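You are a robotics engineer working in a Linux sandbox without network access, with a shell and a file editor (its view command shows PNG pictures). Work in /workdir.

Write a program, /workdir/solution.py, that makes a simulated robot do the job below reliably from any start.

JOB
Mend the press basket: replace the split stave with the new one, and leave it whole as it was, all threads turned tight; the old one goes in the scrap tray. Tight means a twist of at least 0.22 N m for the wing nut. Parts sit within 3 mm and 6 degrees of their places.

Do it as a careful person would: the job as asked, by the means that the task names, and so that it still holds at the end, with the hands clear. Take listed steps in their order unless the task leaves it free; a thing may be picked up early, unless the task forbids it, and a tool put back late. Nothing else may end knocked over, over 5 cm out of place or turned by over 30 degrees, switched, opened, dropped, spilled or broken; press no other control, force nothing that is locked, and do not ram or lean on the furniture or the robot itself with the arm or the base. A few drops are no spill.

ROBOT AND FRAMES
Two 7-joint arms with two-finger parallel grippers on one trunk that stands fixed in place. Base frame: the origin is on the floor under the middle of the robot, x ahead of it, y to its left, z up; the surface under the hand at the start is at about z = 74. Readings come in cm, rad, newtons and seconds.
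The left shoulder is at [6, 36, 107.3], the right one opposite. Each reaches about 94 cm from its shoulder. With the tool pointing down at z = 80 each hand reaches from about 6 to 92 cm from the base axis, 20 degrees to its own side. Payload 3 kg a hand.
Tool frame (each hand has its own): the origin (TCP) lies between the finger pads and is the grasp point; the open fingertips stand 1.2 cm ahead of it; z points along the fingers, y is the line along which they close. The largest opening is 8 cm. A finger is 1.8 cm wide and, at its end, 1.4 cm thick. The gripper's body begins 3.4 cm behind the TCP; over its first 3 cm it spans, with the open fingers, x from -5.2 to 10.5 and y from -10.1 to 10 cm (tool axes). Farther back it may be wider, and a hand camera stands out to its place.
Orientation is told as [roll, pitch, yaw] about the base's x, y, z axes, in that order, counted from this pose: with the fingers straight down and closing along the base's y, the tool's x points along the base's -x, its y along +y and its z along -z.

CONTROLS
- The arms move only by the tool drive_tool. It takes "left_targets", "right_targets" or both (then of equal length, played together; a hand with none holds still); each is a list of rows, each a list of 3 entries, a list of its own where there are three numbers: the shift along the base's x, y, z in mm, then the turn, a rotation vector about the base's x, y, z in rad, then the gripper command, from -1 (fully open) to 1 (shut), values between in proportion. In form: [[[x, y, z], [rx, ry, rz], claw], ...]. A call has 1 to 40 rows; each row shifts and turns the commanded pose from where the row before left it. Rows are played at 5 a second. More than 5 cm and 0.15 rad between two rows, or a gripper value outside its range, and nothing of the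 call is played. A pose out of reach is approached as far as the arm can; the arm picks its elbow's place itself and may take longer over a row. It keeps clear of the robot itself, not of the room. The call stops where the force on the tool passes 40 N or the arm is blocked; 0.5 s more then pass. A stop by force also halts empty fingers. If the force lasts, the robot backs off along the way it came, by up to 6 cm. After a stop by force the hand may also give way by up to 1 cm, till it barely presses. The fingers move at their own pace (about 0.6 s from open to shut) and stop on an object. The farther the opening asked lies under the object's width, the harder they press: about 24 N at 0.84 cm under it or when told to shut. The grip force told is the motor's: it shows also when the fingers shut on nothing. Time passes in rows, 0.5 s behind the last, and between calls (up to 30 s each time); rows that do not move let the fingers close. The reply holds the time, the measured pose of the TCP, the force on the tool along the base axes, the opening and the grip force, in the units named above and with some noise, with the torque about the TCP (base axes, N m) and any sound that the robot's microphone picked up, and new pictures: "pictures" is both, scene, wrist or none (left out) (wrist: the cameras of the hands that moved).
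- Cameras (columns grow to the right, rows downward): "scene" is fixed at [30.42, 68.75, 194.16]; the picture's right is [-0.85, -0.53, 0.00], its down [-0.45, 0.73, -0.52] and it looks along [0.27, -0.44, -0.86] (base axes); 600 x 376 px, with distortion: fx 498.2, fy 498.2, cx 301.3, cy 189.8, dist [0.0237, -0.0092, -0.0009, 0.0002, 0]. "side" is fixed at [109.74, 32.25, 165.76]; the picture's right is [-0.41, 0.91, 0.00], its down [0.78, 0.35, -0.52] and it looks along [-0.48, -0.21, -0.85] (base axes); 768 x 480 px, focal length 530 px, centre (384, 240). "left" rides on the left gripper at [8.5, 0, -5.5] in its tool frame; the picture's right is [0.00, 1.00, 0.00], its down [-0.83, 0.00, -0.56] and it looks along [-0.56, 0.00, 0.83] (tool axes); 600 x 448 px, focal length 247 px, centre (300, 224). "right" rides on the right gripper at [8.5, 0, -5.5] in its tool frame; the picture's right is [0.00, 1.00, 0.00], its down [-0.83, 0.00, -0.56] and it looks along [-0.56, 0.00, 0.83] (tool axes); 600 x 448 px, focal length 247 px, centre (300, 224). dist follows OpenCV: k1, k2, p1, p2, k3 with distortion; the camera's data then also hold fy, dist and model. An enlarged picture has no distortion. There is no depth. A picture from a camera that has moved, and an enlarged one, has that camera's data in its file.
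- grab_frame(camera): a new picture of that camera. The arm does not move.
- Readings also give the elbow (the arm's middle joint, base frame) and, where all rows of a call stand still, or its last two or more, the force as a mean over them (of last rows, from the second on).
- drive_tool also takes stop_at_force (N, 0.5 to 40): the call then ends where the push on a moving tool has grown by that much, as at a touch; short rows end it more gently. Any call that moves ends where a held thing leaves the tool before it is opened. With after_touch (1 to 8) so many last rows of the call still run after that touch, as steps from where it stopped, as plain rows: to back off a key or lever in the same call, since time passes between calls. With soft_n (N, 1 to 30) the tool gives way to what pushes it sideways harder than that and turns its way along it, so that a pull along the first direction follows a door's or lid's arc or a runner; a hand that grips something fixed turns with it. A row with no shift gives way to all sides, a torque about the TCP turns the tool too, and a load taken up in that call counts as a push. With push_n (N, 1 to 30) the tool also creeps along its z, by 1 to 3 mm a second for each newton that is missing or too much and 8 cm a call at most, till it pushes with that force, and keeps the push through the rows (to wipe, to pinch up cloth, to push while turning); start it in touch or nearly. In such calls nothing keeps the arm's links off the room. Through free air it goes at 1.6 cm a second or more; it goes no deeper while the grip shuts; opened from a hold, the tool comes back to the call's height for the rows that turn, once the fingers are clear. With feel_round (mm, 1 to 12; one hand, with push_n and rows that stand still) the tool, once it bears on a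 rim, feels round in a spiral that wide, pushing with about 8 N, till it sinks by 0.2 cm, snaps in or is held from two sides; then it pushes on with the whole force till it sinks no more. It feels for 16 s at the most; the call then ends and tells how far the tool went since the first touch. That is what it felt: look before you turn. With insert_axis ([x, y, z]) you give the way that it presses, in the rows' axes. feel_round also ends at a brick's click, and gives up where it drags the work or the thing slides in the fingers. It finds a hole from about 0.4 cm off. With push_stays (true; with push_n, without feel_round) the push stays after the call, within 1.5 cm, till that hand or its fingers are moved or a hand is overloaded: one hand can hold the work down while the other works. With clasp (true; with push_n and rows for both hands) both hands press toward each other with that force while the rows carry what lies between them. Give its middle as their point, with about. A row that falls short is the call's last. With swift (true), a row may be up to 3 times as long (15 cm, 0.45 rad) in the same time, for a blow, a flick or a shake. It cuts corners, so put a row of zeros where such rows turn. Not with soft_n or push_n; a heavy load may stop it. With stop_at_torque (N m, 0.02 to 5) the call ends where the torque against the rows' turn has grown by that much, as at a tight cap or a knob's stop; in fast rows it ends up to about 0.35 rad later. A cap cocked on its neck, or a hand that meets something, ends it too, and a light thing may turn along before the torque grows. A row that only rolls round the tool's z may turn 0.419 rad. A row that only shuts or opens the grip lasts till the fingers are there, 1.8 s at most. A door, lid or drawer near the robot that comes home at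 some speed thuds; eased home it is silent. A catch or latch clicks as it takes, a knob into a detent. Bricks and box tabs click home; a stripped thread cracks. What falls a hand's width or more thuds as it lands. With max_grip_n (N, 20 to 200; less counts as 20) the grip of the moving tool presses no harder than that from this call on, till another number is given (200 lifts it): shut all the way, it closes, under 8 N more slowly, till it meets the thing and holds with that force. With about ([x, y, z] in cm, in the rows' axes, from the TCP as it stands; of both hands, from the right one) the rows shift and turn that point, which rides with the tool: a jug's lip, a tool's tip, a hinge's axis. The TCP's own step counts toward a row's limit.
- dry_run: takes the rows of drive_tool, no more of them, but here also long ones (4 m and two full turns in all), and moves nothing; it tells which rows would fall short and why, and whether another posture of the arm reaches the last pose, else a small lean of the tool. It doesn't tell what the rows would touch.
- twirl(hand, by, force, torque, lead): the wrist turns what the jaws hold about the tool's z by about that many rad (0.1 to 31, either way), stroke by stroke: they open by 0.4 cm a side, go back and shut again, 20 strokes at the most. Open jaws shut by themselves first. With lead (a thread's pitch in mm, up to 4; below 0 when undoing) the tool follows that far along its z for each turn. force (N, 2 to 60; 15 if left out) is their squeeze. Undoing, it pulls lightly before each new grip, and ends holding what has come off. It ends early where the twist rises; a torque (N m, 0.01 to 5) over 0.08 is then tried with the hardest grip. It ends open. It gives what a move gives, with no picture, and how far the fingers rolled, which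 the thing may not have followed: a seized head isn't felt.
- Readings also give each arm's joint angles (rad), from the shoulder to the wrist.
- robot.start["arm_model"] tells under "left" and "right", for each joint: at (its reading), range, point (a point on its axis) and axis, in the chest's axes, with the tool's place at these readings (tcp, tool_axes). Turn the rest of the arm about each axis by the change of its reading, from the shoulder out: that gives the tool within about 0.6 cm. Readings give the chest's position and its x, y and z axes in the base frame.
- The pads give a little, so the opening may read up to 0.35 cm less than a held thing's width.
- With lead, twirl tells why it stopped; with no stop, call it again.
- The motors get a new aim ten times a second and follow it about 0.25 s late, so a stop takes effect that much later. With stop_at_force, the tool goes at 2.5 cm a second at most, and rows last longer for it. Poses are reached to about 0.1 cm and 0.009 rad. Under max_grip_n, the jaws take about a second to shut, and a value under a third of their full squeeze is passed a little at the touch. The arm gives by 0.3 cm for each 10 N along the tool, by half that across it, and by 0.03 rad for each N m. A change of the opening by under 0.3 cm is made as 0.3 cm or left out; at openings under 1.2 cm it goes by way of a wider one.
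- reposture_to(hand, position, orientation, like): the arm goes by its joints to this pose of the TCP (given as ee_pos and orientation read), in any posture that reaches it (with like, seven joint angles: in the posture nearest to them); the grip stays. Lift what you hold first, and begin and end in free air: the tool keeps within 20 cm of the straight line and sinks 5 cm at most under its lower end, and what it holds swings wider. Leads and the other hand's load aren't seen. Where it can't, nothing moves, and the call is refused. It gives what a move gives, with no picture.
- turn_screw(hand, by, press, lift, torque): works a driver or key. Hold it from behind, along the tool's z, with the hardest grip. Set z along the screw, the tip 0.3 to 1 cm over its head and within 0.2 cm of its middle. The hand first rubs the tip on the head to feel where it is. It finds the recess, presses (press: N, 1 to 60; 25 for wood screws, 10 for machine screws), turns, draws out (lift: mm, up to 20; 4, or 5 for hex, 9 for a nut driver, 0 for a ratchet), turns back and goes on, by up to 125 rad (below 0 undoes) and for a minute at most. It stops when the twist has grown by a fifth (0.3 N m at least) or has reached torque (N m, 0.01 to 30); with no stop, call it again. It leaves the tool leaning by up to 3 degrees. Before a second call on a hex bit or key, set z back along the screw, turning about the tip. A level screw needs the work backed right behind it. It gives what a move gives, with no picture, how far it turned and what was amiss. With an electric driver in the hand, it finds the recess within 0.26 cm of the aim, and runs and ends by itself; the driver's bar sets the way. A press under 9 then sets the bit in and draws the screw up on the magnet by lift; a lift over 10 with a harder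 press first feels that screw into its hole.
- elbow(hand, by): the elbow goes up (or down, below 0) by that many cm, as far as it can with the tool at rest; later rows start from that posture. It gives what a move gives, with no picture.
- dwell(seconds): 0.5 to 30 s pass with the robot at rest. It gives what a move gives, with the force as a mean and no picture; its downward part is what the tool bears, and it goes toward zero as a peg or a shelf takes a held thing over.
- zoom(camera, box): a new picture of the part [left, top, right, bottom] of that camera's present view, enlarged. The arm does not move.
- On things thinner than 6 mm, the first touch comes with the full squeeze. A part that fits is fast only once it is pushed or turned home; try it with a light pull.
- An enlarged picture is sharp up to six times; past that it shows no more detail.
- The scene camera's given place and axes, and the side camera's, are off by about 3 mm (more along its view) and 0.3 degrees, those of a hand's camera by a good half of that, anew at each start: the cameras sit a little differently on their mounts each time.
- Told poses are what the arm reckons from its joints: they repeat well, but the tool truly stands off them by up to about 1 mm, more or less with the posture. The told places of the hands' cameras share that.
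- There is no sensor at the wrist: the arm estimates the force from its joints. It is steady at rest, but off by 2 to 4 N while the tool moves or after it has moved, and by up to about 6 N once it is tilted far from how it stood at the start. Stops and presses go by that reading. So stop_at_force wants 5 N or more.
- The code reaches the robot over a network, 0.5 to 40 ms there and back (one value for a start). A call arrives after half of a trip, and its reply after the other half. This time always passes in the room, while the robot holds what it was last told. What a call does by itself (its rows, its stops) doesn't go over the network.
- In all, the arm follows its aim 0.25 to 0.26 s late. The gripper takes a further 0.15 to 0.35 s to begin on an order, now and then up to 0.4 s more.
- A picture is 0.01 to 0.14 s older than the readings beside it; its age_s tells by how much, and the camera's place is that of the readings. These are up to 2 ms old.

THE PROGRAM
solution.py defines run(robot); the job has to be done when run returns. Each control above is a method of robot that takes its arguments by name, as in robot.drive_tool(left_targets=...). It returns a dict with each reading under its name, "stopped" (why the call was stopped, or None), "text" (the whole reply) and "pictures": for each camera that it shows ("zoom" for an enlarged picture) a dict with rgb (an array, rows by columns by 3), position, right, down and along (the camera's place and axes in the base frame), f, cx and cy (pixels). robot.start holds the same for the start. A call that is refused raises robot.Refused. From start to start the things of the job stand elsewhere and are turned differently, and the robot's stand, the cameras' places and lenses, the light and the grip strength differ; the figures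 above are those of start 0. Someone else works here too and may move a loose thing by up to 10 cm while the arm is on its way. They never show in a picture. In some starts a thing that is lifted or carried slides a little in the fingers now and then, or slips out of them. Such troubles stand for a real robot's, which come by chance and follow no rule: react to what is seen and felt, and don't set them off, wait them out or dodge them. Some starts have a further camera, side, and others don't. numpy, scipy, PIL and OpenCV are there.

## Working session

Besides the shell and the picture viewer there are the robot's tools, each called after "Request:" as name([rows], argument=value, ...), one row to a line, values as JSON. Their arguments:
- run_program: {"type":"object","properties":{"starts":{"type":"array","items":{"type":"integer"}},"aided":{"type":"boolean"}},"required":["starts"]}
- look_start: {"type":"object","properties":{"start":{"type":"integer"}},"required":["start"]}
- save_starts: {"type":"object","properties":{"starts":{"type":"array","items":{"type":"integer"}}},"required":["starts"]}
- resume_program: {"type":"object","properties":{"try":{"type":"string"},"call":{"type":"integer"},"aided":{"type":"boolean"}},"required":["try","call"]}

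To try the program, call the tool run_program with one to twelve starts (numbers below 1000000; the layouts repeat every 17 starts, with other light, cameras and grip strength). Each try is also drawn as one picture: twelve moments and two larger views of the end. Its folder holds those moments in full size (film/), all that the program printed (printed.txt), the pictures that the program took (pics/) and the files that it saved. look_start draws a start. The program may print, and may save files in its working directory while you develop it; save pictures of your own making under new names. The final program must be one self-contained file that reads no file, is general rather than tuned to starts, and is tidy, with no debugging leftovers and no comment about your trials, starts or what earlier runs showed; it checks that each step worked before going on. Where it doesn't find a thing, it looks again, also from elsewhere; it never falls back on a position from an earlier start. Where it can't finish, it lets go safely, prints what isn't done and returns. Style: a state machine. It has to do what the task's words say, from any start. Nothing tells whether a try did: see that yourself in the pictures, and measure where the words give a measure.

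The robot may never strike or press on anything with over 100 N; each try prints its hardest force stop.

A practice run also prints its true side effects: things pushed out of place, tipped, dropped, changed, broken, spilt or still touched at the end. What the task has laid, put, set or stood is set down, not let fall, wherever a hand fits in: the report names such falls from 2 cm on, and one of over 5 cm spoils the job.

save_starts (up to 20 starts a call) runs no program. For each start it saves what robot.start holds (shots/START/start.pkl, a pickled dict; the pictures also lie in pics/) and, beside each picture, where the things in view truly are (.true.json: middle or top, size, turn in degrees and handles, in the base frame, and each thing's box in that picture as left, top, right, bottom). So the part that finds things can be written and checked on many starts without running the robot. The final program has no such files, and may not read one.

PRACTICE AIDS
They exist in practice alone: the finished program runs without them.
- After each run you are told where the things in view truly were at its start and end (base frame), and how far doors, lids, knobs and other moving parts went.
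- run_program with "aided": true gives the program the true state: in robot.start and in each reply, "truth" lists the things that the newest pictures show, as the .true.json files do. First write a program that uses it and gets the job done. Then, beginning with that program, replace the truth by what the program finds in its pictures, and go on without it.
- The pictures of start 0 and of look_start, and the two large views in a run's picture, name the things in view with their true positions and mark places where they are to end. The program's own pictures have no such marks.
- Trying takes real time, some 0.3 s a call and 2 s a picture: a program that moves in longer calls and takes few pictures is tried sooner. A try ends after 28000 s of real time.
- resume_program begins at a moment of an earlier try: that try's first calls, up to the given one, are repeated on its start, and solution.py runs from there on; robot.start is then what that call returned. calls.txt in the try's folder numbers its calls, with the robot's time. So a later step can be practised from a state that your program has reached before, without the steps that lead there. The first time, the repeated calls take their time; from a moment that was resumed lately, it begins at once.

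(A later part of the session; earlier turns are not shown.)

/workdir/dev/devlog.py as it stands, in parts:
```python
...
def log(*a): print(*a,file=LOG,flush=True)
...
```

Request:
run_program(starts=[4,5,6,7,8,9,10,11,12,13,14,15], aided=true)

```text
start 4: the program ran to its end; ended at 766 s after 356 calls; force stops 0; side effects: none; picture: runs/012_start4/film.png
truly, at the start (base frame, cm): juice pan middle [78.7, 18.0, 80.4], turned -76.0 degrees; new stave middle [82.4, 39.5, 79.8], turned -87.0 degrees; stave middle [74.9, 13.6, 80.0], turned -40.0 degrees; stave middle [78.2, 12.2, 80.0], turned -4.0 degrees; stave middle [81.7, 13.0, 80.0], turned 32.0 degrees; stave middle [84.1, 15.8, 80.0], turned 68.0 degrees; stave middle [84.3, 19.4, 80.0], turned 104.0 degrees; stave middle [82.4, 22.4, 80.0], turned 140.0 degrees; stave middle [79.1, 23.8, 80.0], turned 176.0 degrees; stave middle [75.6, 22.9, 80.0], turned -148.0 degrees; stave middle [73.3, 20.2, 80.0], turned -112.0 degrees; top hoop middle [78.7, 18.0, 84.6], turned -76.0 degrees; wing nut middle [76.7, 26.3, 86.6], turned -76.0 degrees; wing nut middle [80.7, 9.6, 86.6], turned -76.0 degrees; split stave middle [73.1, 16.6, 80.0], turned -76.0 degrees; basket scrap top [78.8, -11.0, 74.4], turned -57.0 degrees
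truly, at the end (base frame, cm): juice pan middle [78.5, 18.0, 80.4], turned -77.0 degrees; new stave middle [72.9, 16.6, 80.0], turned -77.0 degrees; stave middle [74.7, 13.5, 80.0], turned -41.0 degrees; stave middle [78.0, 12.2, 80.0], turned -5.0 degrees; stave middle [81.5, 13.0, 80.0], turned 31.0 degrees; stave middle [83.9, 15.7, 80.0], turned 67.0 degrees; stave middle [84.1, 19.3, 80.0], turned 103.0 degrees; stave middle [82.3, 22.4, 80.0], turned 139.0 degrees; stave middle [79.0, 23.7, 80.0], turned 175.0 degrees; stave middle [75.5, 22.9, 80.0], turned -149.0 degrees; stave middle [73.2, 20.2, 80.0], turned -113.0 degrees; top hoop middle [78.5, 18.0, 84.6], turned -77.0 degrees; wing nut middle [76.5, 26.3, 86.6], turned 68.0 degrees; wing nut middle [80.5, 9.6, 86.6], turned 81.0 degrees; split stave middle [79.1, -10.9, 75.7], turned -23.0 degrees; basket scrap top [78.8, -11.0, 74.4], turned -57.0 degrees
park_nut: the left arm fell short of its pose
park_nut: the left arm fell short of its pose
recover: the left arm fell short of its pose
park_nut: the left arm fell short of its pose
recover: the left arm fell short of its pose
scrap_stave: the left arm fell short of its pose
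scrap_stave: the left arm fell short of its pose
perch_nut: the left arm fell short of its pose

start 5: the program ran to its end; ended at 668 s after 298 calls; force stops 0; side effects: none; picture: runs/012_start5/film.png
truly, at the start (base frame, cm): juice pan middle [72.2, 3.3, 80.4], turned -121.0 degrees; new stave middle [52.3, 20.8, 79.8], turned -88.0 degrees; stave middle [66.4, 2.8, 80.0], turned -85.0 degrees; stave middle [67.8, -0.5, 80.0], turned -49.0 degrees; stave middle [70.9, -2.3, 80.0], turned -13.0 degrees; stave middle [74.4, -2.0, 80.0], turned 23.0 degrees; stave middle [77.2, 0.4, 80.0], turned 59.0 degrees; stave middle [78.0, 3.9, 80.0], turned 95.0 degrees; stave middle [76.6, 7.2, 80.0], turned 131.0 degrees; stave middle [73.5, 9.0, 80.0], turned 167.0 degrees; stave middle [69.9, 8.7, 80.0], turned -157.0 degrees; top hoop middle [72.2, 3.3, 84.6], turned -121.0 degrees; wing nut middle [76.6, 10.7, 86.6], turned -121.0 degrees; wing nut middle [67.8, -4.0, 86.6], turned -121.0 degrees; split stave middle [67.2, 6.3, 80.0], turned -121.0 degrees; basket scrap top [67.5, -25.8, 74.4], turned -105.0 degrees
truly, at the end (base frame, cm): juice pan middle [72.1, 3.4, 80.4], turned -121.0 degrees; new stave middle [67.2, 6.4, 80.0], turned -122.0 degrees; stave middle [66.3, 2.9, 80.0], turned -85.0 degrees; stave middle [67.7, -0.4, 80.0], turned -49.0 degrees; stave middle [70.8, -2.2, 80.0], turned -13.0 degrees; stave middle [74.3, -2.0, 80.0], turned 23.0 degrees; stave middle [77.1, 0.4, 80.0], turned 59.0 degrees; stave middle [77.9, 3.9, 80.0], turned 95.0 degrees; stave middle [76.5, 7.2, 80.0], turned 131.0 degrees; stave middle [73.4, 9.0, 80.0], turned 167.0 degrees; stave middle [69.9, 8.7, 80.0], turned -157.0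 degrees; top hoop middle [72.1, 3.4, 84.6], turned -121.0 degrees; wing nut middle [76.6, 10.7, 86.6], turned 28.0 degrees; wing nut middle [67.6, -4.0, 86.6], turned 24.0 degrees; split stave middle [67.8, -25.4, 75.7], turned 44.0 degrees; basket scrap top [67.5, -25.8, 74.4], turned -105.0 degrees

start 6: the program ran to its end; ended at 724 s after 326 calls; force stops 0; side effects: none; picture: runs/012_start6/film.png
truly, at the start (base frame, cm): juice pan middle [74.3, -4.2, 80.4], turned -119.0 degrees; new stave middle [73.8, 20.8, 79.8], turned -50.0 degrees; stave middle [68.6, -4.9, 80.0], turned -83.0 degrees; stave middle [70.1, -8.1, 80.0], turned -47.0 degrees; stave middle [73.2, -9.9, 80.0], turned -11.0 degrees; stave middle [76.8, -9.4, 80.0], turned 25.0 degrees; stave middle [79.4, -7.0, 80.0], turned 61.0 degrees; stave middle [80.1, -3.5, 80.0], turned 97.0 degrees; stave middle [78.6, -0.2, 80.0], turned 133.0 degrees; stave middle [75.4, 1.5, 80.0], turned 169.0 degrees; stave middle [71.9, 1.1, 80.0], turned -155.0 degrees; top hoop middle [74.3, -4.2, 84.6], turned -119.0 degrees; wing nut middle [78.5, 3.3, 86.6], turned -119.0 degrees; wing nut middle [70.2, -11.7, 86.6], turned -119.0 degrees; split stave middle [69.3, -1.4, 80.0], turned -119.0 degrees; basket scrap top [79.6, -34.4, 74.4], turned -117.0 degrees
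truly, at the end (base frame, cm): juice pan middle [74.5, -3.7, 80.4], turned -119.0 degrees; new stave middle [69.4, -1.0, 80.0], turned -118.0 degrees; stave middle [68.8, -4.5, 80.0], turned -83.0 degrees; stave middle [70.3, -7.7, 80.0], turned -46.0 degrees; stave middle [73.5, -9.4, 80.0], turned -10.0 degrees; stave middle [77.0, -9.0, 80.0], turned 26.0 degrees; stave middle [79.6, -6.5, 80.0], turned 61.0 degrees; stave middle [80.3, -3.0, 80.0], turned 97.0 degrees; stave middle [78.8, 0.2, 80.0], turned 133.0 degrees; stave middle [75.6, 1.9, 80.0], turned 169.0 degrees; stave middle [72.1, 1.5, 80.0], turned -155.0 degrees; top hoop middle [74.6, -3.8, 84.6], turned -119.0 degrees; wing nut middle [78.6, 3.8, 86.6], turned 35.0 degrees; wing nut middle [70.4, -11.3, 86.6], turned 30.0 degrees; split stave middle [78.4, -33.6, 75.7], turned 135.0 degrees; basket scrap top [79.6, -34.4, 74.4], turned -117.0 degrees
unscrew: the left arm fell short of its pose
recover: the left arm fell short of its pose

start 7: the program ran to its end; ended at 653 s after 292 calls; force stops 0; side effects: none; picture: runs/012_start7/film.png
truly, at the start (base frame, cm): juice pan middle [62.0, 10.1, 80.4], turned -95.0 degrees; new stave middle [45.6, 29.2, 79.8], turned -81.0 degrees; stave middle [57.0, 7.2, 80.0], turned -59.0 degrees; stave middle [59.7, 4.8, 80.0], turned -23.0 degrees; stave middle [63.3, 4.5, 80.0], turned 13.0 degrees; stave middle [66.3, 6.3, 80.0], turned 49.0 degrees; stave middle [67.8, 9.6, 80.0], turned 85.0 degrees; stave middle [67.0, 13.1, 80.0], turned 121.0 degrees; stave middle [64.3, 15.5, 80.0], turned 157.0 degrees; stave middle [60.7, 15.8, 80.0], turned -167.0 degrees; stave middle [57.7, 14.0, 80.0], turned -131.0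 degrees; top hoop middle [62.0, 10.1, 84.6], turned -95.0 degrees; wing nut middle [62.8, 18.7, 86.6], turned -95.0 degrees; wing nut middle [61.2, 1.6, 86.6], turned -95.0 degrees; split stave middle [56.2, 10.7, 80.0], turned -95.0 degrees; basket scrap top [60.6, -19.7, 74.4], turned -94.0 degrees
truly, at the end (base frame, cm): juice pan middle [62.1, 10.1, 80.4], turned -95.0 degrees; new stave middle [56.3, 10.6, 80.0], turned -95.0 degrees; stave middle [57.1, 7.1, 80.0], turned -59.0 degrees; stave middle [59.8, 4.8, 80.0], turned -23.0 degrees; stave middle [63.4, 4.4, 80.0], turned 13.0 degrees; stave middle [66.5, 6.3, 80.0], turned 49.0 degrees; stave middle [67.9, 9.6, 80.0], turned 85.0 degrees; stave middle [67.1, 13.1, 80.0], turned 121.0 degrees; stave middle [64.4, 15.4, 80.0], turned 157.0 degrees; stave middle [60.8, 15.8, 80.0], turned -167.0 degrees; stave middle [57.7, 13.9, 80.0], turned -131.0 degrees; top hoop middle [62.1, 10.0, 84.6], turned -95.0 degrees; wing nut middle [62.9, 18.7, 86.6], turned -122.0 degrees; wing nut middle [61.3, 1.5, 86.6], turned -124.0 degrees; split stave middle [60.6, -21.1, 75.7], turned -74.0 degrees; basket scrap top [60.6, -19.7, 74.4], turned -94.0 degrees

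start 8: the program ran to its end; ended at 696 s after 312 calls; force stops 0; side effects: none; picture: runs/012_start8/film.png
truly, at the start (base frame, cm): juice pan middle [70.9, 18.2, 80.4], turned -79.0 degrees; new stave middle [62.7, 37.9, 79.8], turned -61.0 degrees; stave middle [67.0, 13.9, 80.0], turned -43.0 degrees; stave middle [70.2, 12.4, 80.0], turned -7.0 degrees; stave middle [73.8, 13.1, 80.0], turned 29.0 degrees; stave middle [76.2, 15.7, 80.0], turned 65.0 degrees; stave middle [76.6, 19.3, 80.0], turned 101.0 degrees; stave middle [74.9, 22.4, 80.0], turned 137.0 degrees; stave middle [71.6, 23.9, 80.0], turned 173.0 degrees; stave middle [68.1, 23.2, 80.0], turned -151.0 degrees; stave middle [65.7, 20.6, 80.0], turned -115.0 degrees; top hoop middle [70.9, 18.2, 84.6], turned -79.0 degrees; wing nut middle [69.3, 26.6, 86.6], turned -79.0 degrees; wing nut middle [72.6, 9.7, 86.6], turned -79.0 degrees; split stave middle [65.2, 17.1, 80.0], turned -79.0 degrees; basket scrap top [75.9, -16.8, 74.4], turned -100.0 degrees
truly, at the end (base frame, cm): juice pan middle [70.8, 18.1, 80.4], turned -79.0 degrees; new stave middle [65.1, 17.0, 80.0], turned -79.0 degrees; stave middle [66.8, 13.9, 80.0], turned -43.0 degrees; stave middle [70.1, 12.4, 80.0], turned -7.0 degrees; stave middle [73.6, 13.1, 80.0], turned 29.0 degrees; stave middle [76.1, 15.7, 80.0], turned 65.0 degrees; stave middle [76.5, 19.3, 80.0], turned 101.0 degrees; stave middle [74.7, 22.4, 80.0], turned 137.0 degrees; stave middle [71.5, 23.9, 80.0], turned 173.0 degrees; stave middle [68.0, 23.2, 80.0], turned -151.0 degrees; stave middle [65.5, 20.6, 80.0], turned -115.0 degrees; top hoop middle [70.8, 18.1, 84.6], turned -79.0 degrees; wing nut middle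 [69.2, 26.6, 86.6], turned 74.0 degrees; wing nut middle [72.4, 9.7, 86.6], turned 70.0 degrees; split stave middle [74.5, -16.8, 75.7], turned 173.0 degrees; basket scrap top [75.9, -16.8, 74.4], turned -100.0 degrees

start 9: the program ran to its end; ended at 672 s after 301 calls; force stops 0; side effects: none; picture: runs/012_start9/film.png
truly, at the start (base frame, cm): juice pan middle [65.9, 4.9, 80.4], turned -83.0 degrees; new stave middle [64.2, 22.9, 79.8], turned -113.0 degrees; stave middle [61.6, 1.0, 80.0], turned -47.0 degrees; stave middle [64.8, -0.8, 80.0], turned -11.0 degrees; stave middle [68.3, -0.4, 80.0], turned 25.0 degrees; stave middle [71.0, 2.1, 80.0], turned 61.0 degrees; stave middle [71.7, 5.6, 80.0], turned 97.0 degrees; stave middle [70.2, 8.8, 80.0], turned 133.0 degrees; stave middle [67.0, 10.6, 80.0], turned 169.0 degrees; stave middle [63.5, 10.2, 80.0], turned -155.0 degrees; stave middle [60.8, 7.7, 80.0], turned -119.0 degrees; top hoop middle [65.9, 4.9, 84.6], turned -83.0 degrees; wing nut middle [64.9, 13.4, 86.6], turned -83.0 degrees; wing nut middle [66.9, -3.7, 86.6], turned -83.0 degrees; split stave middle [60.1, 4.2, 80.0], turned -83.0 degrees; basket scrap top [66.4, -27.3, 74.4], turned -71.0 degrees
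truly, at the end (base frame, cm): juice pan middle [65.8, 4.9, 80.4], turned -83.0 degrees; new stave middle [60.1, 4.1, 80.0], turned -83.0 degrees; stave middle [61.6, 0.9, 80.0], turned -47.0 degrees; stave middle [64.7, -0.8, 80.0], turned -11.0 degrees; stave middle [68.3, -0.4, 80.0], turned 25.0 degrees; stave middle [70.9, 2.1, 80.0], turned 61.0 degrees; stave middle [71.6, 5.6, 80.0], turned 97.0 degrees; stave middle [70.1, 8.8, 80.0], turned 133.0 degrees; stave middle [66.9, 10.6, 80.0], turned 169.0 degrees; stave middle [63.4, 10.1, 80.0], turned -155.0 degrees; stave middle [60.7, 7.7, 80.0], turned -119.0 degrees; top hoop middle [65.9, 4.9, 84.6], turned -83.0 degrees; wing nut middle [64.8, 13.4, 86.6], turned -107.0 degrees; wing nut middle [66.9, -3.7, 86.6], turned -111.0 degrees; split stave middle [66.8, -28.6, 75.7], turned -75.0 degrees; basket scrap top [66.4, -27.3, 74.4], turned -71.0 degrees

start 10: the program ran to its end; ended at 707 s after 315 calls; force stops 0; side effects: none; picture: runs/012_start10/film.png
truly, at the start (base frame, cm): juice pan middle [69.7, 1.0, 80.4], turned -93.0 degrees; new stave middle [66.7, 27.0, 79.8], turned -114.0 degrees; stave middle [64.9, -2.1, 80.0], turned -57.0 degrees; stave middle [67.7, -4.4, 80.0], turned -21.0 degrees; stave middle [71.2, -4.6, 80.0], turned 15.0 degrees; stave middle [74.2, -2.6, 80.0], turned 51.0 degrees; stave middle [75.5, 0.7, 80.0], turned 87.0 degrees; stave middle [74.6, 4.2, 80.0], turned 123.0 degrees; stave middle [71.8, 6.5, 80.0], turned 159.0 degrees; stave middle [68.2, 6.6, 80.0], turned -165.0 degrees; stave middle [65.2, 4.7, 80.0], turned -129.0 degrees; top hoop middle [69.7, 1.0, 84.6], turned -93.0 degrees; wing nut middle [70.2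, 9.6, 86.6], turned -93.0 degrees; wing nut middle [69.3, -7.5, 86.6], turned -93.0 degrees; split stave middle [63.9, 1.3, 80.0], turned -93.0 degrees; basket scrap top [74.9, -25.5, 74.4], turned -119.0 degrees
truly, at the end (base frame, cm): juice pan middle [69.8, 1.1, 80.4], turned -92.0 degrees; new stave middle [63.9, 1.2, 80.0], turned -92.0 degrees; stave middle [65.0, -2.2, 80.0], turned -56.0 degrees; stave middle [67.8, -4.4, 80.0], turned -20.0 degrees; stave middle [71.4, -4.5, 80.0], turned 16.0 degrees; stave middle [74.4, -2.5, 80.0], turned 52.0 degrees; stave middle [75.6, 0.9, 80.0], turned 88.0 degrees; stave middle [74.6, 4.3, 80.0], turned 124.0 degrees; stave middle [71.8, 6.5, 80.0], turned 160.0 degrees; stave middle [68.2, 6.7, 80.0], turned -164.0 degrees; stave middle [65.2, 4.7, 80.0], turned -128.0 degrees; top hoop middle [69.8, 1.1, 84.6], turned -92.0 degrees; wing nut middle [70.1, 9.7, 86.6], turned 66.0 degrees; wing nut middle [69.5, -7.5, 86.6], turned -119.0 degrees; split stave middle [73.0, -26.2, 75.7], turned 163.0 degrees; basket scrap top [74.9, -25.5, 74.4], turned -119.0 degrees

start 11: the program ran to its end; ended at 675 s after 307 calls; force stops 0; side effects: none; picture: runs/012_start11/film.png
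truly, at the start (base frame, cm): juice pan middle [60.1, 5.6, 80.4], turned -91.0 degrees; new stave middle [49.5, 26.4, 79.8], turned -59.0 degrees; stave middle [55.4, 2.3, 80.0], turned -55.0 degrees; stave middle [58.2, 0.2, 80.0], turned -19.0 degrees; stave middle [61.8, 0.1, 80.0], turned 17.0 degrees; stave middle [64.7, 2.1, 80.0], turned 53.0 degrees; stave middle [65.9, 5.5, 80.0], turned 89.0 degrees; stave middle [64.9, 8.9, 80.0], turned 125.0 degrees; stave middle [62.0, 11.1, 80.0], turned 161.0 degrees; stave middle [58.5, 11.2, 80.0], turned -163.0 degrees; stave middle [55.5, 9.1, 80.0], turned -127.0 degrees; top hoop middle [60.1, 5.6, 84.6], turned -91.0 degrees; wing nut middle [60.3, 14.2, 86.6], turned -91.0 degrees; wing nut middle [59.9, -3.0, 86.6], turned -91.0 degrees; split stave middle [54.3, 5.8, 80.0], turned -91.0 degrees; basket scrap top [73.3, -26.9, 74.4], turned -98.0 degrees
truly, at the end (base frame, cm): juice pan middle [60.0, 5.7, 80.4], turned -91.0 degrees; new stave middle [54.2, 5.8, 80.0], turned -91.0 degrees; stave middle [55.3, 2.4, 80.0], turned -55.0 degrees; stave middle [58.1, 0.2, 80.0], turned -19.0 degrees; stave middle [61.7, 0.2, 80.0], turned 17.0 degrees; stave middle [64.6, 2.2, 80.0], turned 53.0 degrees; stave middle [65.8, 5.6, 80.0], turned 89.0 degrees; stave middle [64.7, 9.0, 80.0], turned 125.0 degrees; stave middle [61.9, 11.1, 80.0], turned 161.0 degrees; stave middle [58.3, 11.2, 80.0], turned -163.0 degrees; stave middle [55.4, 9.2, 80.0], turned -127.0 degrees; top hoop middle [60.0, 5.7, 84.6], turned -91.0 degrees; wing nut middle [60.2, 14.3, 86.6], turned 56.0 degrees; wing nut middle [59.8, -2.9, 86.6], turned 67.0 degrees; split stave middle [73.5, -25.2, 75.7], turned 81.0 degrees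; basket scrap top [73.3, -26.9, 74.4], turned -98.0 degrees

start 12: the program ran to its end; ended at 1381 s after 821 calls; force stops 0; side effects: none; picture: runs/012_start12/film.png
truly, at the start (base frame, cm): juice pan middle [49.2, 14.0, 80.4], turned -85.0 degrees; new stave middle [48.8, 32.9, 79.8], turned -73.0 degrees; stave middle [44.8, 10.2, 80.0], turned -49.0 degrees; stave middle [47.9, 8.3, 80.0], turned -13.0 degrees; stave middle [51.4, 8.6, 80.0], turned 23.0 degrees; stave middle [54.2, 11.0, 80.0], turned 59.0 degrees; stave middle [55.0, 14.4, 80.0], turned 95.0 degrees; stave middle [53.6, 17.8, 80.0], turned 131.0 degrees; stave middle [50.6, 19.6, 80.0], turned 167.0 degrees; stave middle [47.0, 19.3, 80.0], turned -157.0 degrees; stave middle [44.3, 17.0, 80.0], turned -121.0 degrees; top hoop middle [49.2, 14.0, 84.6], turned -85.0 degrees; wing nut middle [48.5, 22.6, 86.6], turned -85.0 degrees; wing nut middle [49.9, 5.4, 86.6], turned -85.0 degrees; split stave middle [43.4, 13.5, 80.0], turned -85.0 degrees; basket scrap top [46.3, -20.8, 74.4], turned -83.0 degrees
truly, at the end (base frame, cm): juice pan middle [49.2, 13.9, 80.4], turned -85.0 degrees; new stave middle [43.5, 13.4, 80.0], turned -85.0 degrees; stave middle [44.8, 10.2, 80.0], turned -49.0 degrees; stave middle [47.9, 8.3, 80.0], turned -13.0 degrees; stave middle [51.5, 8.6, 80.0], turned 23.0 degrees; stave middle [54.2, 11.0, 80.0], turned 59.0 degrees; stave middle [55.0, 14.4, 80.0], turned 95.0 degrees; stave middle [53.6, 17.7, 80.0], turned 131.0 degrees; stave middle [50.6, 19.6, 80.0], turned 167.0 degrees; stave middle [47.0, 19.3, 80.0], turned -157.0 degrees; stave middle [44.3, 16.9, 80.0], turned -121.0 degrees; top hoop middle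 [49.3, 13.9, 84.6], turned -85.0 degrees; wing nut middle [48.5, 22.5, 86.6], turned 64.0 degrees; wing nut middle [37.9, 47.0, 75.2], turned -60.0 degrees; split stave middle [46.8, -22.3, 75.7], turned -62.0 degrees; basket scrap top [46.3, -20.8, 74.4], turned -83.0 degrees
perch_nut: the wing nut could not be taken the right way
perch_nut: the wing nut could not be taken the right way
perch_nut: the wing nut could not be taken the right way
perch_nut: the wing nut could not be taken the right way
perch_nut: the wing nut could not be taken the right way
perch_nut: the wing nut could not be taken the right way
perch_nut: the wing nut could not be taken the right way
perch_nut: the wing nut could not be taken the right way
Not done: not both wing nuts are tight

start 13: the program ran to its end; ended at 531 s after 280 calls; force stops 0; side effects: none; picture: runs/012_start13/film.png
truly, at the start (base frame, cm): juice pan middle [59.1, -1.3, 80.4], turned -92.0 degrees; new stave middle [67.9, 24.6, 79.8], turned -87.0 degrees; stave middle [54.3, -4.6, 80.0], turned -56.0 degrees; stave middle [57.1, -6.8, 80.0], turned -20.0 degrees; stave middle [60.7, -6.9, 80.0], turned 16.0 degrees; stave middle [63.7, -4.9, 80.0], turned 52.0 degrees; stave middle [64.9, -1.5, 80.0], turned 88.0 degrees; stave middle [63.9, 1.9, 80.0], turned 124.0 degrees; stave middle [61.0, 4.1, 80.0], turned 160.0 degrees; stave middle [57.4, 4.2, 80.0], turned -164.0 degrees; stave middle [54.5, 2.2, 80.0], turned -128.0 degrees; top hoop middle [59.1, -1.3, 84.6], turned -92.0 degrees; wing nut middle [59.3, 7.3, 86.6], turned -92.0 degrees; wing nut middle [58.8, -9.9, 86.6], turned -92.0 degrees; split stave middle [53.3, -1.2, 80.0], turned -92.0 degrees; basket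 scrap top [82.5, -15.3, 74.4], turned -118.0 degrees
truly, at the end (base frame, cm): juice pan middle [59.1, -1.4, 80.4], turned -91.0 degrees; new stave middle [67.9, 24.6, 79.8], turned -87.0 degrees; stave middle [54.4, -4.7, 80.0], turned -55.0 degrees; stave middle [57.2, -6.9, 80.0], turned -19.0 degrees; stave middle [60.8, -7.0, 80.0], turned 17.0 degrees; stave middle [63.7, -5.0, 80.0], turned 53.0 degrees; stave middle [64.9, -1.6, 80.0], turned 89.0 degrees; stave middle [63.9, 1.9, 80.0], turned 125.0 degrees; stave middle [61.0, 4.0, 80.0], turned 161.0 degrees; stave middle [57.5, 4.1, 80.0], turned -163.0 degrees; stave middle [54.5, 2.1, 80.0], turned -127.0 degrees; top hoop middle [59.0, -32.9, 74.8], turned -120.0 degrees; wing nut middle [50.9, 21.0, 75.2], turned -75.0 degrees; wing nut middle [51.0, 31.0, 75.2], turned -60.0 degrees; split stave middle [67.9, -33.6, 75.8], turned -92.0 degrees; basket scrap top [82.5, -15.3, 74.4], turned -118.0 degrees
scrap_stave: the right arm fell short of its pose
scrap_stave: the right arm fell short of its pose
scrap_stave: the right arm fell short of its pose
scrap_stave: the right arm fell short of its pose
scrap_stave: the right arm fell short of its pose
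scrap_stave: the right arm fell short of its pose
recover: the split stave slipped out of the fingers
scrap_stave: the split stave is not to be seen
scrap_stave: the split stave is not to be seen
Not done: the split stave is not in the scrap tray; the new stave is not in the basket; the hoop is not on the basket; not both wing nuts are tight

start 14: the program ran to its end; ended at 402 s after 214 calls; force stops 0; side effects: none; picture: runs/012_start14/film.png
truly, at the start (base frame, cm): juice pan middle [70.3, 7.2, 80.4], turned -75.0 degrees; new stave middle [51.2, 20.8, 79.8], turned -102.0 degrees; stave middle [66.7, 2.7, 80.0], turned -39.0 degrees; stave middle [70.1, 1.4, 80.0], turned -3.0 degrees; stave middle [73.5, 2.4, 80.0], turned 33.0 degrees; stave middle [75.7, 5.2, 80.0], turned 69.0 degrees; stave middle [75.9, 8.8, 80.0], turned 105.0 degrees; stave middle [73.9, 11.8, 80.0], turned 141.0 degrees; stave middle [70.6, 13.0, 80.0], turned 177.0 degrees; stave middle [67.1, 12.1, 80.0], turned -147.0 degrees; stave middle [64.9, 9.3, 80.0], turned -111.0 degrees; top hoop middle [70.3, 7.2, 84.6], turned -75.0 degrees; wing nut middle [68.0, 15.5, 86.6], turned -75.0 degrees; wing nut middle [72.6, -1.1, 86.6], turned -75.0 degrees; split stave middle [64.7, 5.7, 80.0], turned -75.0 degrees; basket scrap top [87.7, -22.7, 74.4], turned -72.0 degrees
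truly, at the end (base frame, cm): juice pan middle [70.2, 7.2, 80.4], turned -75.0 degrees; new stave middle [51.2, 20.8, 79.8], turned -102.0 degrees; stave middle [66.6, 2.7, 80.0], turned -39.0 degrees; stave middle [69.9, 1.4, 80.0], turned -3.0 degrees; stave middle [73.4, 2.3, 80.0], turned 33.0 degrees; stave middle [75.6, 5.1, 80.0], turned 69.0 degrees; stave middle [75.8, 8.7, 80.0], turned 105.0 degrees; stave middle [73.8, 11.7, 80.0], turned 141.0 degrees; stave middle [70.5, 13.0, 80.0], turned 177.0 degrees; stave middle [67.0, 12.0, 80.0], turned -147.0 degrees; stave middle [64.8, 9.2, 80.0], turned -111.0 degrees; top hoop middle [70.2, 39.0, 74.8], turned -45.0 degrees; wing nut middle [56.1, -12.1, 75.2], turned -90.0 degrees; wing nut middle [54.1, 47.9, 75.2], turned -30.0 degrees; split stave middle [67.1, -19.1, 79.0], turned -150.0 degrees; basket scrap top [87.7, -22.7, 74.4], turned -72.0 degrees
scrap_stave: the right arm fell short of its pose
scrap_stave: the right arm fell short of its pose
scrap_stave: the right arm fell short of its pose
scrap_stave: the right arm fell short of its pose
scrap_stave: the right arm fell short of its pose
scrap_stave: the right arm fell short of its pose
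scrap_stave: the right arm fell short of its pose
scrap_stave: the right arm fell short of its pose
Not done: the split stave is not in the scrap tray; the new stave is not in the basket; the hoop is not on the basket; not both wing nuts are tight

start 15: the program ran to its end; ended at 482 s after 241 calls; force stops 0; side effects: none; picture: runs/012_start15/film.png
truly, at the start (base frame, cm): juice pan middle [55.3, 8.1, 80.4], turned -76.0 degrees; new stave middle [61.9, 33.1, 79.8], turned -58.0 degrees; stave middle [51.6, 3.6, 80.0], turned -40.0 degrees; stave middle [54.9, 2.3, 80.0], turned -4.0 degrees; stave middle [58.4, 3.2, 80.0], turned 32.0 degrees; stave middle [60.7, 6.0, 80.0], turned 68.0 degrees; stave middle [60.9, 9.6, 80.0], turned 104.0 degrees; stave middle [59.0, 12.6, 80.0], turned 140.0 degrees; stave middle [55.7, 13.9, 80.0], turned 176.0 degrees; stave middle [52.2, 13.0, 80.0], turned -148.0 degrees; stave middle [49.9, 10.3, 80.0], turned -112.0 degrees; top hoop middle [55.3, 8.1, 84.6], turned -76.0 degrees; wing nut middle [53.2, 16.4, 86.6], turned -76.0 degrees; wing nut middle [57.5, -0.2, 86.6], turned -76.0 degrees; split stave middle [49.7, 6.7, 80.0], turned -76.0 degrees; basket scrap top [81.9, -18.1, 74.4], turned -94.0 degrees
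truly, at the end (base frame, cm): juice pan middle [55.3, 8.1, 80.4], turned -76.0 degrees; new stave middle [61.9, 33.1, 79.8], turned -58.0 degrees; stave middle [51.6, 3.7, 80.0], turned -40.0 degrees; stave middle [54.9, 2.3, 80.0], turned -4.0 degrees; stave middle [58.4, 3.2, 80.0], turned 32.0 degrees; stave middle [60.7, 6.0, 80.0], turned 68.0 degrees; stave middle [60.9, 9.5, 80.0], turned 104.0 degrees; stave middle [59.0, 12.6, 80.0], turned 140.0 degrees; stave middle [55.7, 13.9, 80.0], turned 176.0 degrees; stave middle [52.2, 13.0, 80.0], turned -148.0 degrees; stave middle [49.9, 10.3, 80.0], turned -112.0 degrees; top hoop middle [62.1, -34.0, 74.8], turned -121.0 degrees; wing nut middle [55.0, -15.8, 75.2], turned 90.0 degrees; wing nut middle [74.0, 22.1, 75.2], turned 121.0 degrees; split stave middle [78.1, -44.0, 79.0], turned -45.0 degrees; basket scrap top [81.9, -18.1, 74.4], turned -94.0 degrees
scrap_stave: the right arm fell short of its pose
scrap_stave: the right arm fell short of its pose
scrap_stave: the right arm fell short of its pose
scrap_stave: the right arm fell short of its pose
scrap_stave: the right arm fell short of its pose
scrap_stave: the right arm fell short of its pose
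scrap_stave: the right arm fell short of its pose
scrap_stave: the right arm fell short of its pose
Not done: the split stave is not in the scrap tray; the new stave is not in the basket; the hoop is not on the basket; not both wing nuts are tight
```

```bash
cd /workdir; cat > dev/lg.sh <<'E'
#!/bin/sh
# lg.sh run range : log without truth lists
sed -e "s/ \[('.*$//" -e 's/stopped in row \([0-9]*\) ([a-z]* hand): the \([a-z]*\) .*/STOP r\1 \2/' -e "s/'stop_at_//" /workdir/runs/$1/log.txt | sed -n "$2" | cut -c1-${W:-170}
E
for s in 4 6 13 14 15; do echo "--- $s"; grep -B2 "^!! .* fell short" runs/012_start$s/log.txt | grep "^#" | grep -v look | cut -c1-420 | head -7; done; grep -c "left the tool" runs/012_start*/log.txt
```

```text
--- 4
#108 l t 270.1 [81.36, 7.02, 90.36] [-0.002, -0.005, 0.449] F [1.1, 0.2, -1.3] T 0.13 w 4.21 q7 0.813   ['left hand out of reach, approached as far as the arm can: row 2 (row 2: the arm is stretched; short by 1.0 cm and 0.0 rad)']
#110 l t 271.8 [81.28, 6.93, 90.38] [-0.002, -0.005, 0.449] F [0.8, 1.2, -0.5] T 0.05 w 4.21 q7 0.815   ['left hand out of reach, approached as far as the arm can: row 2 (row 2: the arm is stretched; short by 0.9 cm and 0.0 rad)']
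#112 l t 273.5 [81.21, 6.71, 90.35] [-0.002, -0.005, 0.449] F [1.3, 1.2, -0.9] T 0.0 w 4.21 q7 0.817   ['left hand out of reach, approached as far as the arm can: row 2 (row 2: the arm is stretched; short by 0.8 cm and 0.0 rad)']
#114 l t 275.3 [81.2, 6.46, 90.37] [-0.004, -0.007, 0.449] F [0.2, 1.4, -0.7] T 0.1 w 4.21 q7 0.82   ['left hand out of reach, approached as far as the arm can: row 2 (row 2: the arm is stretched; short by 0.5 cm and 0.0 rad)']
#116 l t 277.0 [81.07, 6.32, 90.37] [-0.001, -0.005, 0.449] F [-0.7, 1.0, 0.6] T 0.01 w 4.21 q7 0.824   ['left hand out of reach, approached as far as the arm can: row 2 (row 2: the arm is stretched; short by 0.4 cm and 0.0 rad)']
#147 l t 328.4 [71.57, -6.06, 94.81] [0.003, 0.126, -1.103] F [-0.3, 1.0, 1.0] T 0.06 w 1.19 q7 -0.483   ['left hand out of reach, approached as far as the arm can: row 5 (row 5: the arm is stretched; short by 0.4 cm and 0.105 rad)']
#152 l t 332.9 [71.62, -6.09, 95.01] [0.002, 0.121, -1.086] F [-0.4, 1.2, -0.5] T 0.04 w 1.19 q7 -0.485   ['left hand out of reach, approached as far as the arm can: row 5 (row 5: the arm is stretched; short by 0.4 cm and 0.122 rad)']
--- 6
#99 l t 249.6 [78.45, 3.49, 87.99] [-0.003, -0.005, -2.784] F [-1.7, 6.1, 0.9] T 0.08 w 4.13 q7 -2.25   
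#100 l t 251.9 [78.8, 3.99, 88.07] [0.009, -0.015, 0.363] F [7.2, 13.0, 1.1] T -0.13 w 4.14 q7 0.768   
#101 l t 254.2 [78.43, 3.16, 92.56] [0.002, -0.003, 0.363] F [0.4, 0.9, -1.5] T 0.12 w 5.73 q7 0.773   
--- 13
#144 r t 335.8 [80.1, -16.08, 94.79] [0.002, 0.187, -0.284] F [0.0, 1.5, 0.1] T 0.01 w 1.21 q7 0.539   ['right hand out of reach, approached as far as the arm can: row 5 (row 5: the arm is stretched; short by 0.1 cm and 0.07 rad)']
#149 r t 340.5 [79.82, -16.03, 94.96] [0.0, 0.206, -0.342] F [-1.3, 1.0, -0.7] T -0.05 w 1.21 q7 0.592   ['right hand out of reach, approached as far as the arm can: row 6 (row 6: the arm is stretched; short by 0.2 cm and 0.122 rad)']
#186 r t 401.2 [79.64, -16.07, 94.92] [0.003, 0.229, -0.405] F [-0.3, 1.2, -1.9] T -0.06 w 1.21 q7 0.696   ['right hand out of reach, approached as far as the arm can: row 6 (row 6: the arm is stretched; short by 0.2 cm and 0.07 rad)']
#191 r t 405.9 [79.77, -16.03, 94.9] [0.0, 0.209, -0.354] F [-0.7, 1.8, -0.4] T 0.02 w 1.21 q7 0.632   ['right hand out of reach, approached as far as the arm can: row 6 (row 6: the arm is stretched; short by 0.1 cm and 0.105 rad)']
#210 r t 431.2 [79.75, -16.12, 94.84] [0.002, 0.215, -0.366] F [-1.3, 1.1, 0.5] T 0.1 w 1.21 q7 0.628   ['right hand out of reach, approached as far as the arm can: row 6 (row 6: the arm is stretched; short by 0.2 cm and 0.105 rad)']
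#215 r t 435.8 [79.76, -16.02, 94.89] [0.002, 0.209, -0.346] F [-0.5, 1.3, 0.9] T 0.0 w 1.21 q7 0.606   ['right hand out of reach, approached as far as the arm can: row 6 (row 6: the arm is stretched; short by 0.2 cm and 0.122 rad)']
--- 14
#128 r t 302.9 [82.45, -23.15, 94.94] [-0.003, 0.138, 0.601] F [1.7, 1.1, 0.5] T -0.02 w 1.2 q7 -0.41   ['right hand out of reach, approached as far as the arm can: row 4 (row 4: the arm is stretched; short by 0.3 cm and 0.07 rad)']
#133 r t 306.7 [82.66, -23.01, 95.12] [0.005, 0.117, 0.56] F [0.4, 0.8, -0.2] T -0.15 w 1.2 q7 -0.386   ['right hand out of reach, approached as far as the arm can: row 4 (row 4: the arm is stretched; short by 0.4 cm and 0.122 rad)']
#152 r t 330.1 [82.66, -23.03, 95.06] [0.0, 0.122, 0.546] F [-0.1, 1.6, 1.6] T 0.0 w 1.2 q7 -0.37   ['right hand out of reach, approached as far as the arm can: row 4 (row 4: the arm is stretched; short by 0.4 cm and 0.122 rad)']
#157 r t 334.2 [82.65, -23.09, 95.17] [-0.002, 0.122, 0.56] F [1.0, 2.1, 0.9] T -0.17 w 1.2 q7 -0.386   ['right hand out of reach, approached as far as the arm can: row 4 (row 4: the arm is stretched; short by 0.4 cm and 0.122 rad)']
#176 r t 357.3 [82.75, -23.07, 95.14] [-0.005, 0.119, 0.576] F [0.9, 1.2, -0.8] T -0.3 w 1.2 q7 -0.398   ['right hand out of reach, approached as far as the arm can: row 4 (row 4: the arm is stretched; short by 0.3 cm and 0.105 rad)']
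#181 r t 361.1 [82.64, -23.09, 95.05] [0.003, 0.121, 0.553] F [-0.2, 0.6, 0.7] T -0.16 w 1.2 q7 -0.382   ['right hand out of reach, approached as far as the arm can: row 4 (row 4: the arm is stretched; short by 0.4 cm and 0.122 rad)']
#200 r t 384.1 [82.6, -23.14, 95.11] [0.0, 0.126, 0.558] F [0.2, -0.4, 0.3] T -0.17 w 1.2 q7 -0.387   ['right hand out of reach, approached as far as the arm can: row 4 (row 4: the arm is stretched; short by 0.4 cm and 0.122 rad)']
--- 15
#137 r t 329.8 [79.72, -19.22, 94.93] [0.002, 0.246, -0.342] F [0.5, 1.3, 1.2] T 0.11 w 1.19 q7 0.545   ['right hand out of reach, approached as far as the arm can: row 5 (row 5: the arm is stretched; short by 0.1 cm and 0.052 rad)']
#142 r t 334.4 [79.35, -19.3, 94.88] [-0.002, 0.272, -0.392] F [-1.5, -0.1, 0.1] T 0.26 w 1.19 q7 0.597   ['right hand out of reach, approached as far as the arm can: row 6 (row 6: the arm is stretched; short by 0.2 cm and 0.122 rad)']
#179 r t 402.4 [79.34, -19.09, 94.83] [-0.005, 0.266, -0.377] F [0.0, 0.2, 0.5] T 0.04 w 1.19 q7 0.613   ['right hand out of reach, approached as far as the arm can: row 6 (row 6: the arm is stretched; short by 0.2 cm and 0.087 rad)']
#184 r t 407.0 [79.39, -19.19, 94.79] [0.004, 0.274, -0.391] F [-0.3, 0.7, 0.0] T 0.14 w 1.19 q7 0.611   ['right hand out of reach, approached as far as the arm can: row 6 (row 6: the arm is stretched; short by 0.3 cm and 0.14 rad)']
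#203 r t 432.5 [79.36, -19.17, 94.8] [0.0, 0.274, -0.395] F [-0.7, 1.6, -1.0] T 0.08 w 1.19 q7 0.613   ['right hand out of reach, approached as far as the arm can: row 6 (row 6: the arm is stretched; short by 0.2 cm and 0.122 rad)']
#208 r t 437.4 [79.33, -19.14, 94.95] [0.004, 0.27, -0.393] F [-0.7, -0.4, 2.4] T 0.01 w 1.19 q7 0.611   ['right hand out of reach, approached as far as the arm can: row 6 (row 6: the arm is stretched; short by 0.2 cm and 0.122 rad)']
#227 r t 462.7 [79.43, -19.14, 94.84] [0.0, 0.27, -0.391] F [-0.5, -0.7, 0.0] T -0.05 w 1.19 q7 0.606   ['right hand out of reach, approached as far as the arm can: row 6 (row 6: the arm is stretched; short by 0.2 cm and 0.122 rad)']
runs/012_start10/log.txt:0
runs/012_start11/log.txt:0
runs/012_start12/log.txt:0
runs/012_start13/log.txt:1
runs/012_start14/log.txt:0
runs/012_start15/log.txt:0
runs/012_start4/log.txt:0
runs/012_start5/log.txt:0
runs/012_start6/log.txt:0
runs/012_start7/log.txt:0
runs/012_start8/log.txt:0
runs/012_start9/log.txt:0
```

```bash
cd /workdir && n=$(grep -n "^#97 " runs/012_start6/log.txt | cut -d: -f1); W=200 dev/lg.sh 012_start6 "$((n-38)),$((n+30))p"; echo; n=$(grep -n "== perch_nut" runs/012_start12/log.txt | sed -n 2p | cut -d: -f1); W=200 dev/lg.sh 012_start12 "$n,$((n+32))p"
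```

```text
#67 look sight f 294
      fit_shape sight [74.27, -4.32, 74.12] yaw -119.1 tilt 0.0 sup 0.86 n 1283  0.1s
      fit_shape sight [74.27, -4.32, 74.11] yaw -119.1 tilt 0.0 sup 0.86 n 1284  0.1s
#68 look sight_nut f 761
      best_fit measure_on_basket [78.46, 3.18, 85.55] yaw -119.1 tilt 0.0 sup 0.96 n 156  0.1s
#69 l t 156.4 [78.48, 3.16, 91.21] [0.002, 0.003, -2.077] F [2.8, -0.3, 0.6] T -0.1 w 5.7 q7 -1.566   
#70 l t 158.5 [78.48, 3.13, 87.24] [0.0, 0.003, -2.077] F [0.3, -1.3, -0.6] T 0.06 w 5.7 q7 -1.562 {force': 9}  
#71 l t 160.2 [78.42, 3.15, 87.27] [0.0, 0.003, -2.077] F [-1.5, 1.3, 0.8] T 0.01 w 1.68 q7 -1.56   
#72 l t 162.7 [78.69, 3.25, 87.29] [0.005, -0.007, -0.375] F [7.4, -2.2, -1.0] T -0.23 w 1.68 q7 0.068 {torque': 1.1}  
#73 l t 165.0 [78.46, 3.11, 91.2] [0.0, 0.0, -0.38] F [-0.3, -0.5, 1.0] T 0.07 w 5.68 q7 0.061   
#74 l t 168.1 [78.51, 3.15, 91.16] [0.002, 0.004, -1.948] F [0.9, 0.1, -1.6] T 0.18 w 5.68 q7 -1.447   
#75 look sight f 293
      fit_shape sight [74.28, -4.34, 74.14] yaw -119.0 tilt 0.0 sup 0.88 n 1181  0.1s
      fit_shape sight [74.28, -4.34, 74.14] yaw -119.0 tilt 0.0 sup 0.88 n 1181  0.0s
#76 look sight_nut f 757
      best_fit measure_on_basket [78.46, 3.18, 85.6] yaw 158.4 tilt 0.0 sup 0.97 n 201  0.1s
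#77 l t 169.3 [78.42, 3.22, 91.15] [-0.001, -0.005, -1.948] F [1.4, 0.0, -2.1] T 0.03 w 5.68 q7 -1.449   
#78 l t 171.4 [78.43, 3.19, 87.33] [-0.001, -0.005, -1.948] F [1.1, 0.6, 0.3] T 0.06 w 5.68 q7 -1.445 {force': 9}  
#79 l t 173.4 [78.44, 3.19, 87.35] [-0.001, -0.005, -1.948] F [0.2, 0.7, 0.3] T 0.08 w 4.13 q7 -1.445   
#80 l t 179.3 [78.41, 3.28, 87.36] [0.0, -0.001, -2.782] F [-3.5, 4.1, 1.2] T -0.06 w 4.13 q7 -2.243   
#81 l t 185.7 [78.41, 3.27, 87.41] [0.0, -0.001, -2.784] F [-4.3, 4.1, 0.5] T 0.03 w 4.13 q7 -2.244   
#82 l t 192.1 [78.43, 3.29, 87.49] [0.0, -0.005, -2.784] F [-3.2, 3.2, -0.6] T 0.1 w 4.13 q7 -2.248   
#83 l t 198.7 [78.39, 3.27, 87.57] [-0.002, -0.002, -2.784] F [0.0, 1.1, -1.0] T 0.13 w 4.13 q7 -2.244   
#84 l t 205.2 [78.37, 3.32, 87.68] [-0.003, -0.002, -2.782] F [-0.6, 3.0, -0.3] T 0.08 w 4.13 q7 -2.243   
#85 l t 211.7 [78.4, 3.35, 87.68] [-0.004, -0.007, -2.785] F [-0.6, 2.4, -0.6] T 0.18 w 4.13 q7 -2.25   
#86 l t 218.0 [78.42, 3.35, 87.77] [-0.002, -0.007, -2.782] F [0.1, 3.2, 0.5] T 0.1 w 4.13 q7 -2.246   
#87 l t 224.4 [78.43, 3.39, 87.81] [-0.004, -0.005, -2.782] F [1.7, 1.0, -0.8] T 0.02 w 4.13 q7 -2.248   
#88 l t 226.7 [78.73, 3.61, 87.85] [0.001, -0.012, 0.363] F [8.3, 5.9, -1.3] T 0.05 w 4.13 q7 0.768   
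#89 l t 227.6 [78.73, 3.61, 87.85] [0.001, -0.012, 0.363] F [9.8, 4.8, -4.2] T 0.05 w 4.13 q7 0.768   
#90 l t 228.3 [78.73, 3.61, 87.85] [0.001, -0.012, 0.363] F [8.6, 5.4, -1.3] T 0.04 w 4.13 q7 0.768   
      -> nut_comes_off False  0.0s
#91 l t 232.4 [78.39, 3.44, 87.86] [-0.005, -0.005, -2.779] F [-2.3, 5.9, 1.1] T -0.18 w 4.13 q7 -2.244   
#92 l t 234.8 [78.74, 3.73, 87.92] [0.002, -0.007, 0.363] F [6.7, 7.6, -0.5] T 0.13 w 4.14 q7 0.766   
#93 l t 235.8 [78.74, 3.72, 87.92] [0.002, -0.009, 0.363] F [7.6, 6.4, -3.7] T 0.1 w 4.13 q7 0.766   
#94 l t 236.5 [78.74, 3.73, 87.92] [0.002, -0.009, 0.363] F [6.8, 6.7, -0.5] T 0.09 w 4.13 q7 0.764   
      -> nut_comes_off False  0.0s
#95 l t 240.9 [78.44, 3.53, 87.96] [-0.004, -0.005, -2.784] F [0.2, 7.6, 0.1] T 0.04 w 4.13 q7 -2.248   
#96 l t 243.4 [78.77, 3.79, 88.04] [0.002, -0.007, 0.361] F [4.4, 10.2, 2.4] T 0.03 w 4.13 q7 0.763   
#97 l t 244.3 [78.77, 3.79, 88.04] [0.002, -0.005, 0.361] F [7.5, 8.2, -1.8] T 0.0 w 4.13 q7 0.763   
#98 l t 245.0 [78.77, 3.79, 88.04] [0.002, -0.005, 0.361] F [5.0, 10.0, 2.5] T 0.04 w 4.14 q7 0.763   
      -> nut_comes_off False  0.0s
#99 l t 249.6 [78.45, 3.49, 87.99] [-0.003, -0.005, -2.784] F [-1.7, 6.1, 0.9] T 0.08 w 4.13 q7 -2.25   
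#100 l t 251.9 [78.8, 3.99, 88.07] [0.009, -0.015, 0.363] F [7.2, 13.0, 1.1] T -0.13 w 4.14 q7 0.768   
!! nut_comes_off the left arm fell short of its pose
!! unscrew the left arm fell short of its pose
== recover
#101 l t 254.2 [78.43, 3.16, 92.56] [0.002, -0.003, 0.363] F [0.4, 0.9, -1.5] T 0.12 w 5.73 q7 0.773   
!! recover the left arm fell short of its pose
== recover
#102 l t 256.1 [78.41, 3.12, 96.99] [0.002, -0.003, 0.363] F [0.1, 0.1, -1.4] T 0.04 w 7.33 q7 0.777   
== unscrew
#103 l t 260.4 [78.4, 3.18, 91.05] [-0.002, 0.002, -1.956] F [1.5, -1.3, -0.3] T -0.03 w 7.33 q7 -1.457   
#104 look sight f 292
      fit_shape sight [74.47, -3.85, 74.13] yaw -117.9 tilt 0.0 sup 0.73 n 1265  0.1s
      fit_shape sight [74.47, -3.85, 74.13] yaw -117.9 tilt 0.0 sup 0.73 n 1263  0.0s
#105 look sight_nut f 734
      best_fit measure_on_basket [78.47, 3.73, 86.32] yaw -68.3 tilt 0.0 sup 0.95 n 195  0.1s
#106 l t 262.9 [78.45, 3.69, 91.04] [-0.002, -0.003, -2.765] F [1.0, -0.4, -0.8] T -0.05 w 5.73 q7 -2.243   
#107 l t 264.8 [78.41, 3.66, 88.1] [-0.002, -0.003, -2.761] F [1.5, -1.1, 0.4] T 0.15 w 5.73 q7 -2.234 {force': 9}  
#108 l t 266.6 [78.54, 3.84, 88.14] [-0.003, -0.007, -2.758] F [-1.5, 4.5, 1.9] T 0.12 w 4.13 q7 -2.236   
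#109 l t 268.9 [78.61, 3.88, 88.13] [0.0, -0.009, 0.373] F [3.8, 2.0, 2.5] T -0.02 w 4.13 q7 0.764   
#110 l t 269.8 [78.6, 3.89, 88.15] [0.002, -0.011, 0.373] F [6.3, 2.1, -0.2] T -0.01 w 4.13 q7 0.764   
#111 l t 270.5 [78.6, 3.89, 88.14] [0.0, -0.011, 0.373] F [5.6, 2.4, 2.1] T -0.01 w 4.13 q7 0.764   
      -> nut_comes_off False  0.0s
#112 l t 275.3 [78.52, 3.81, 88.13] [-0.005, -0.003, -2.772] F [-0.5, 2.4, -0.1] T 0.03 w 4.13 q7 -2.244   
#113 l t 277.6 [78.71, 3.93, 88.15] [-0.004, -0.007, 0.376] F [8.4, -1.0, 0.4] T 0.05 w 4.13 q7 0.766   
#114 l t 278.5 [78.72, 3.92, 88.19] [0.0, -0.007, 0.375] F [6.7, -0.4, -1.6] T 0.05 w 4.13 q7 0.766   
#115 l t 279.2 [78.72, 3.91, 88.16] [-0.002, -0.007, 0.375] F [6.2, 0.0, -0.1] T -0.02 w 4.13 q7 0.766   
      -> nut_comes_off False  0.0s

== perch_nut
== pick_up wing nut
      -> choose_grip [left; grip([0.0, 0.0, 1.7] yaw 75.7 tilt 165.0 w4.2 usual False)]  0.1s
#252 l t 560.9 [38.02, 46.89, 80.32] [0.004, 0.262, 0.277] F [-0.3, -1.0, -0.7] T 0.01 w 5.74 q7 0.045   
#253 look still_there f 814
      fit_shape still_there [37.8, 46.83, 73.92] yaw 120.0 tilt 0.5 sup 0.94 n 208  0.0s
      fit_shape still_there [37.81, 46.83, 73.88] yaw 120.0 tilt 0.4 sup 0.93 n 208  0.0s
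      -> still_there True  0.1s
#254 l t 561.9 [37.85, 46.77, 80.33] [0.004, 0.26, 0.277] F [-0.2, -0.8, -0.1] T -0.02 w 5.74 q7 0.044   
#255 l t 564.4 [37.81, 46.84, 75.61] [0.004, 0.26, 0.277] F [-1.5, 0.4, 1.6] T -0.06 w 5.74 q7 0.152 {force': 9}  
#256 l t 566.4 [37.82, 46.84, 75.62] [0.004, 0.255, 0.278] F [-1.5, 0.1, 2.0] T -0.06 w 4.09 q7 0.157   
#257 l t 568.3 [37.77, 46.76, 78.2] [0.006, 0.255, 0.278] F [-1.1, 0.2, -1.1] T -0.04 w 4.09 q7 0.101 {force': 12}  
#258 l t 569.2 [37.79, 46.84, 80.21] [0.006, 0.255, 0.278] F [0.5, 0.3, -0.1] T 0.03 w 4.09 q7 0.056   
#259 look check_hold f 575
      fit_about refit [37.79, 46.89, 78.5] yaw 119.9 tilt 0.5 sup 0.90 n 195  0.0s
      -> check_hold True ([-0.45, 0.03, 1.66], [0.235, -0.185, -1.805]) 0.0s
== park
      -> free_spot [38.0, 47.0, 74.13] yaw 0.0 tilt 0.0  0.0s
      -> choose_place [38.0, 47.0, 74.13] yaw 120.0 tilt 0.0  0.0s
#260 l t 571.8 [37.98, 46.95, 79.85] [-0.007, 0.257, 0.274] F [-1.2, -0.9, -0.9] T 0.04 w 4.09 q7 0.033   
#261 look check_hold f 575
      fit_about refit [37.96, 46.96, 78.13] yaw 119.9 tilt 0.4 sup 0.90 n 195  0.0s
      -> check_hold True ([-0.42, 0.02, 1.66], [0.235, -0.185, -1.805]) 0.0s
#262 l t 572.6 [38.07, 46.98, 79.84] [0.002, 0.258, 0.281] F [-1.5, -0.9, -0.1] T -0.04 w 4.09 q7 0.052   
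#263 l t 574.5 [38.03, 46.96, 76.71] [0.002, 0.258, 0.285] F [0.1, 0.3, 0.6] T 0.03 w 4.09 q7 0.141 {force': 8}  
#264 l t 576.5 [38.04, 46.94, 75.63] [0.002, 0.26, 0.286] F [0.4, 0.3, 0.2] T 0.03 w 4.09 q7 0.162 {force': 6} STOP r7 force
      -> lower -0.22  0.0s
#265 l t 578.4 [38.02, 46.97, 80.11] [0.002, 0.258, 0.286] F [-0.4, 0.3, -0.1] T 0.0 w 5.68 q7 0.063   
== pick_up wing nut
      -> choose_grip [left; grip([0.0, 0.0, 1.7] yaw 75.7 tilt 165.0 w4.2 usual False)]  0.1s
#266 l t 580.8 [37.97, 47.01, 80.4] [0.0, 0.262, 0.276] F [-0.6, -0.2, 1.5] T 0.09 w 5.68 q7 0.042   
#267 look still_there f 824
      fit_shape still_there [37.97, 46.98, 73.93] yaw 120.6 tilt 0.5 sup 0.94 n 207  0.0s
```

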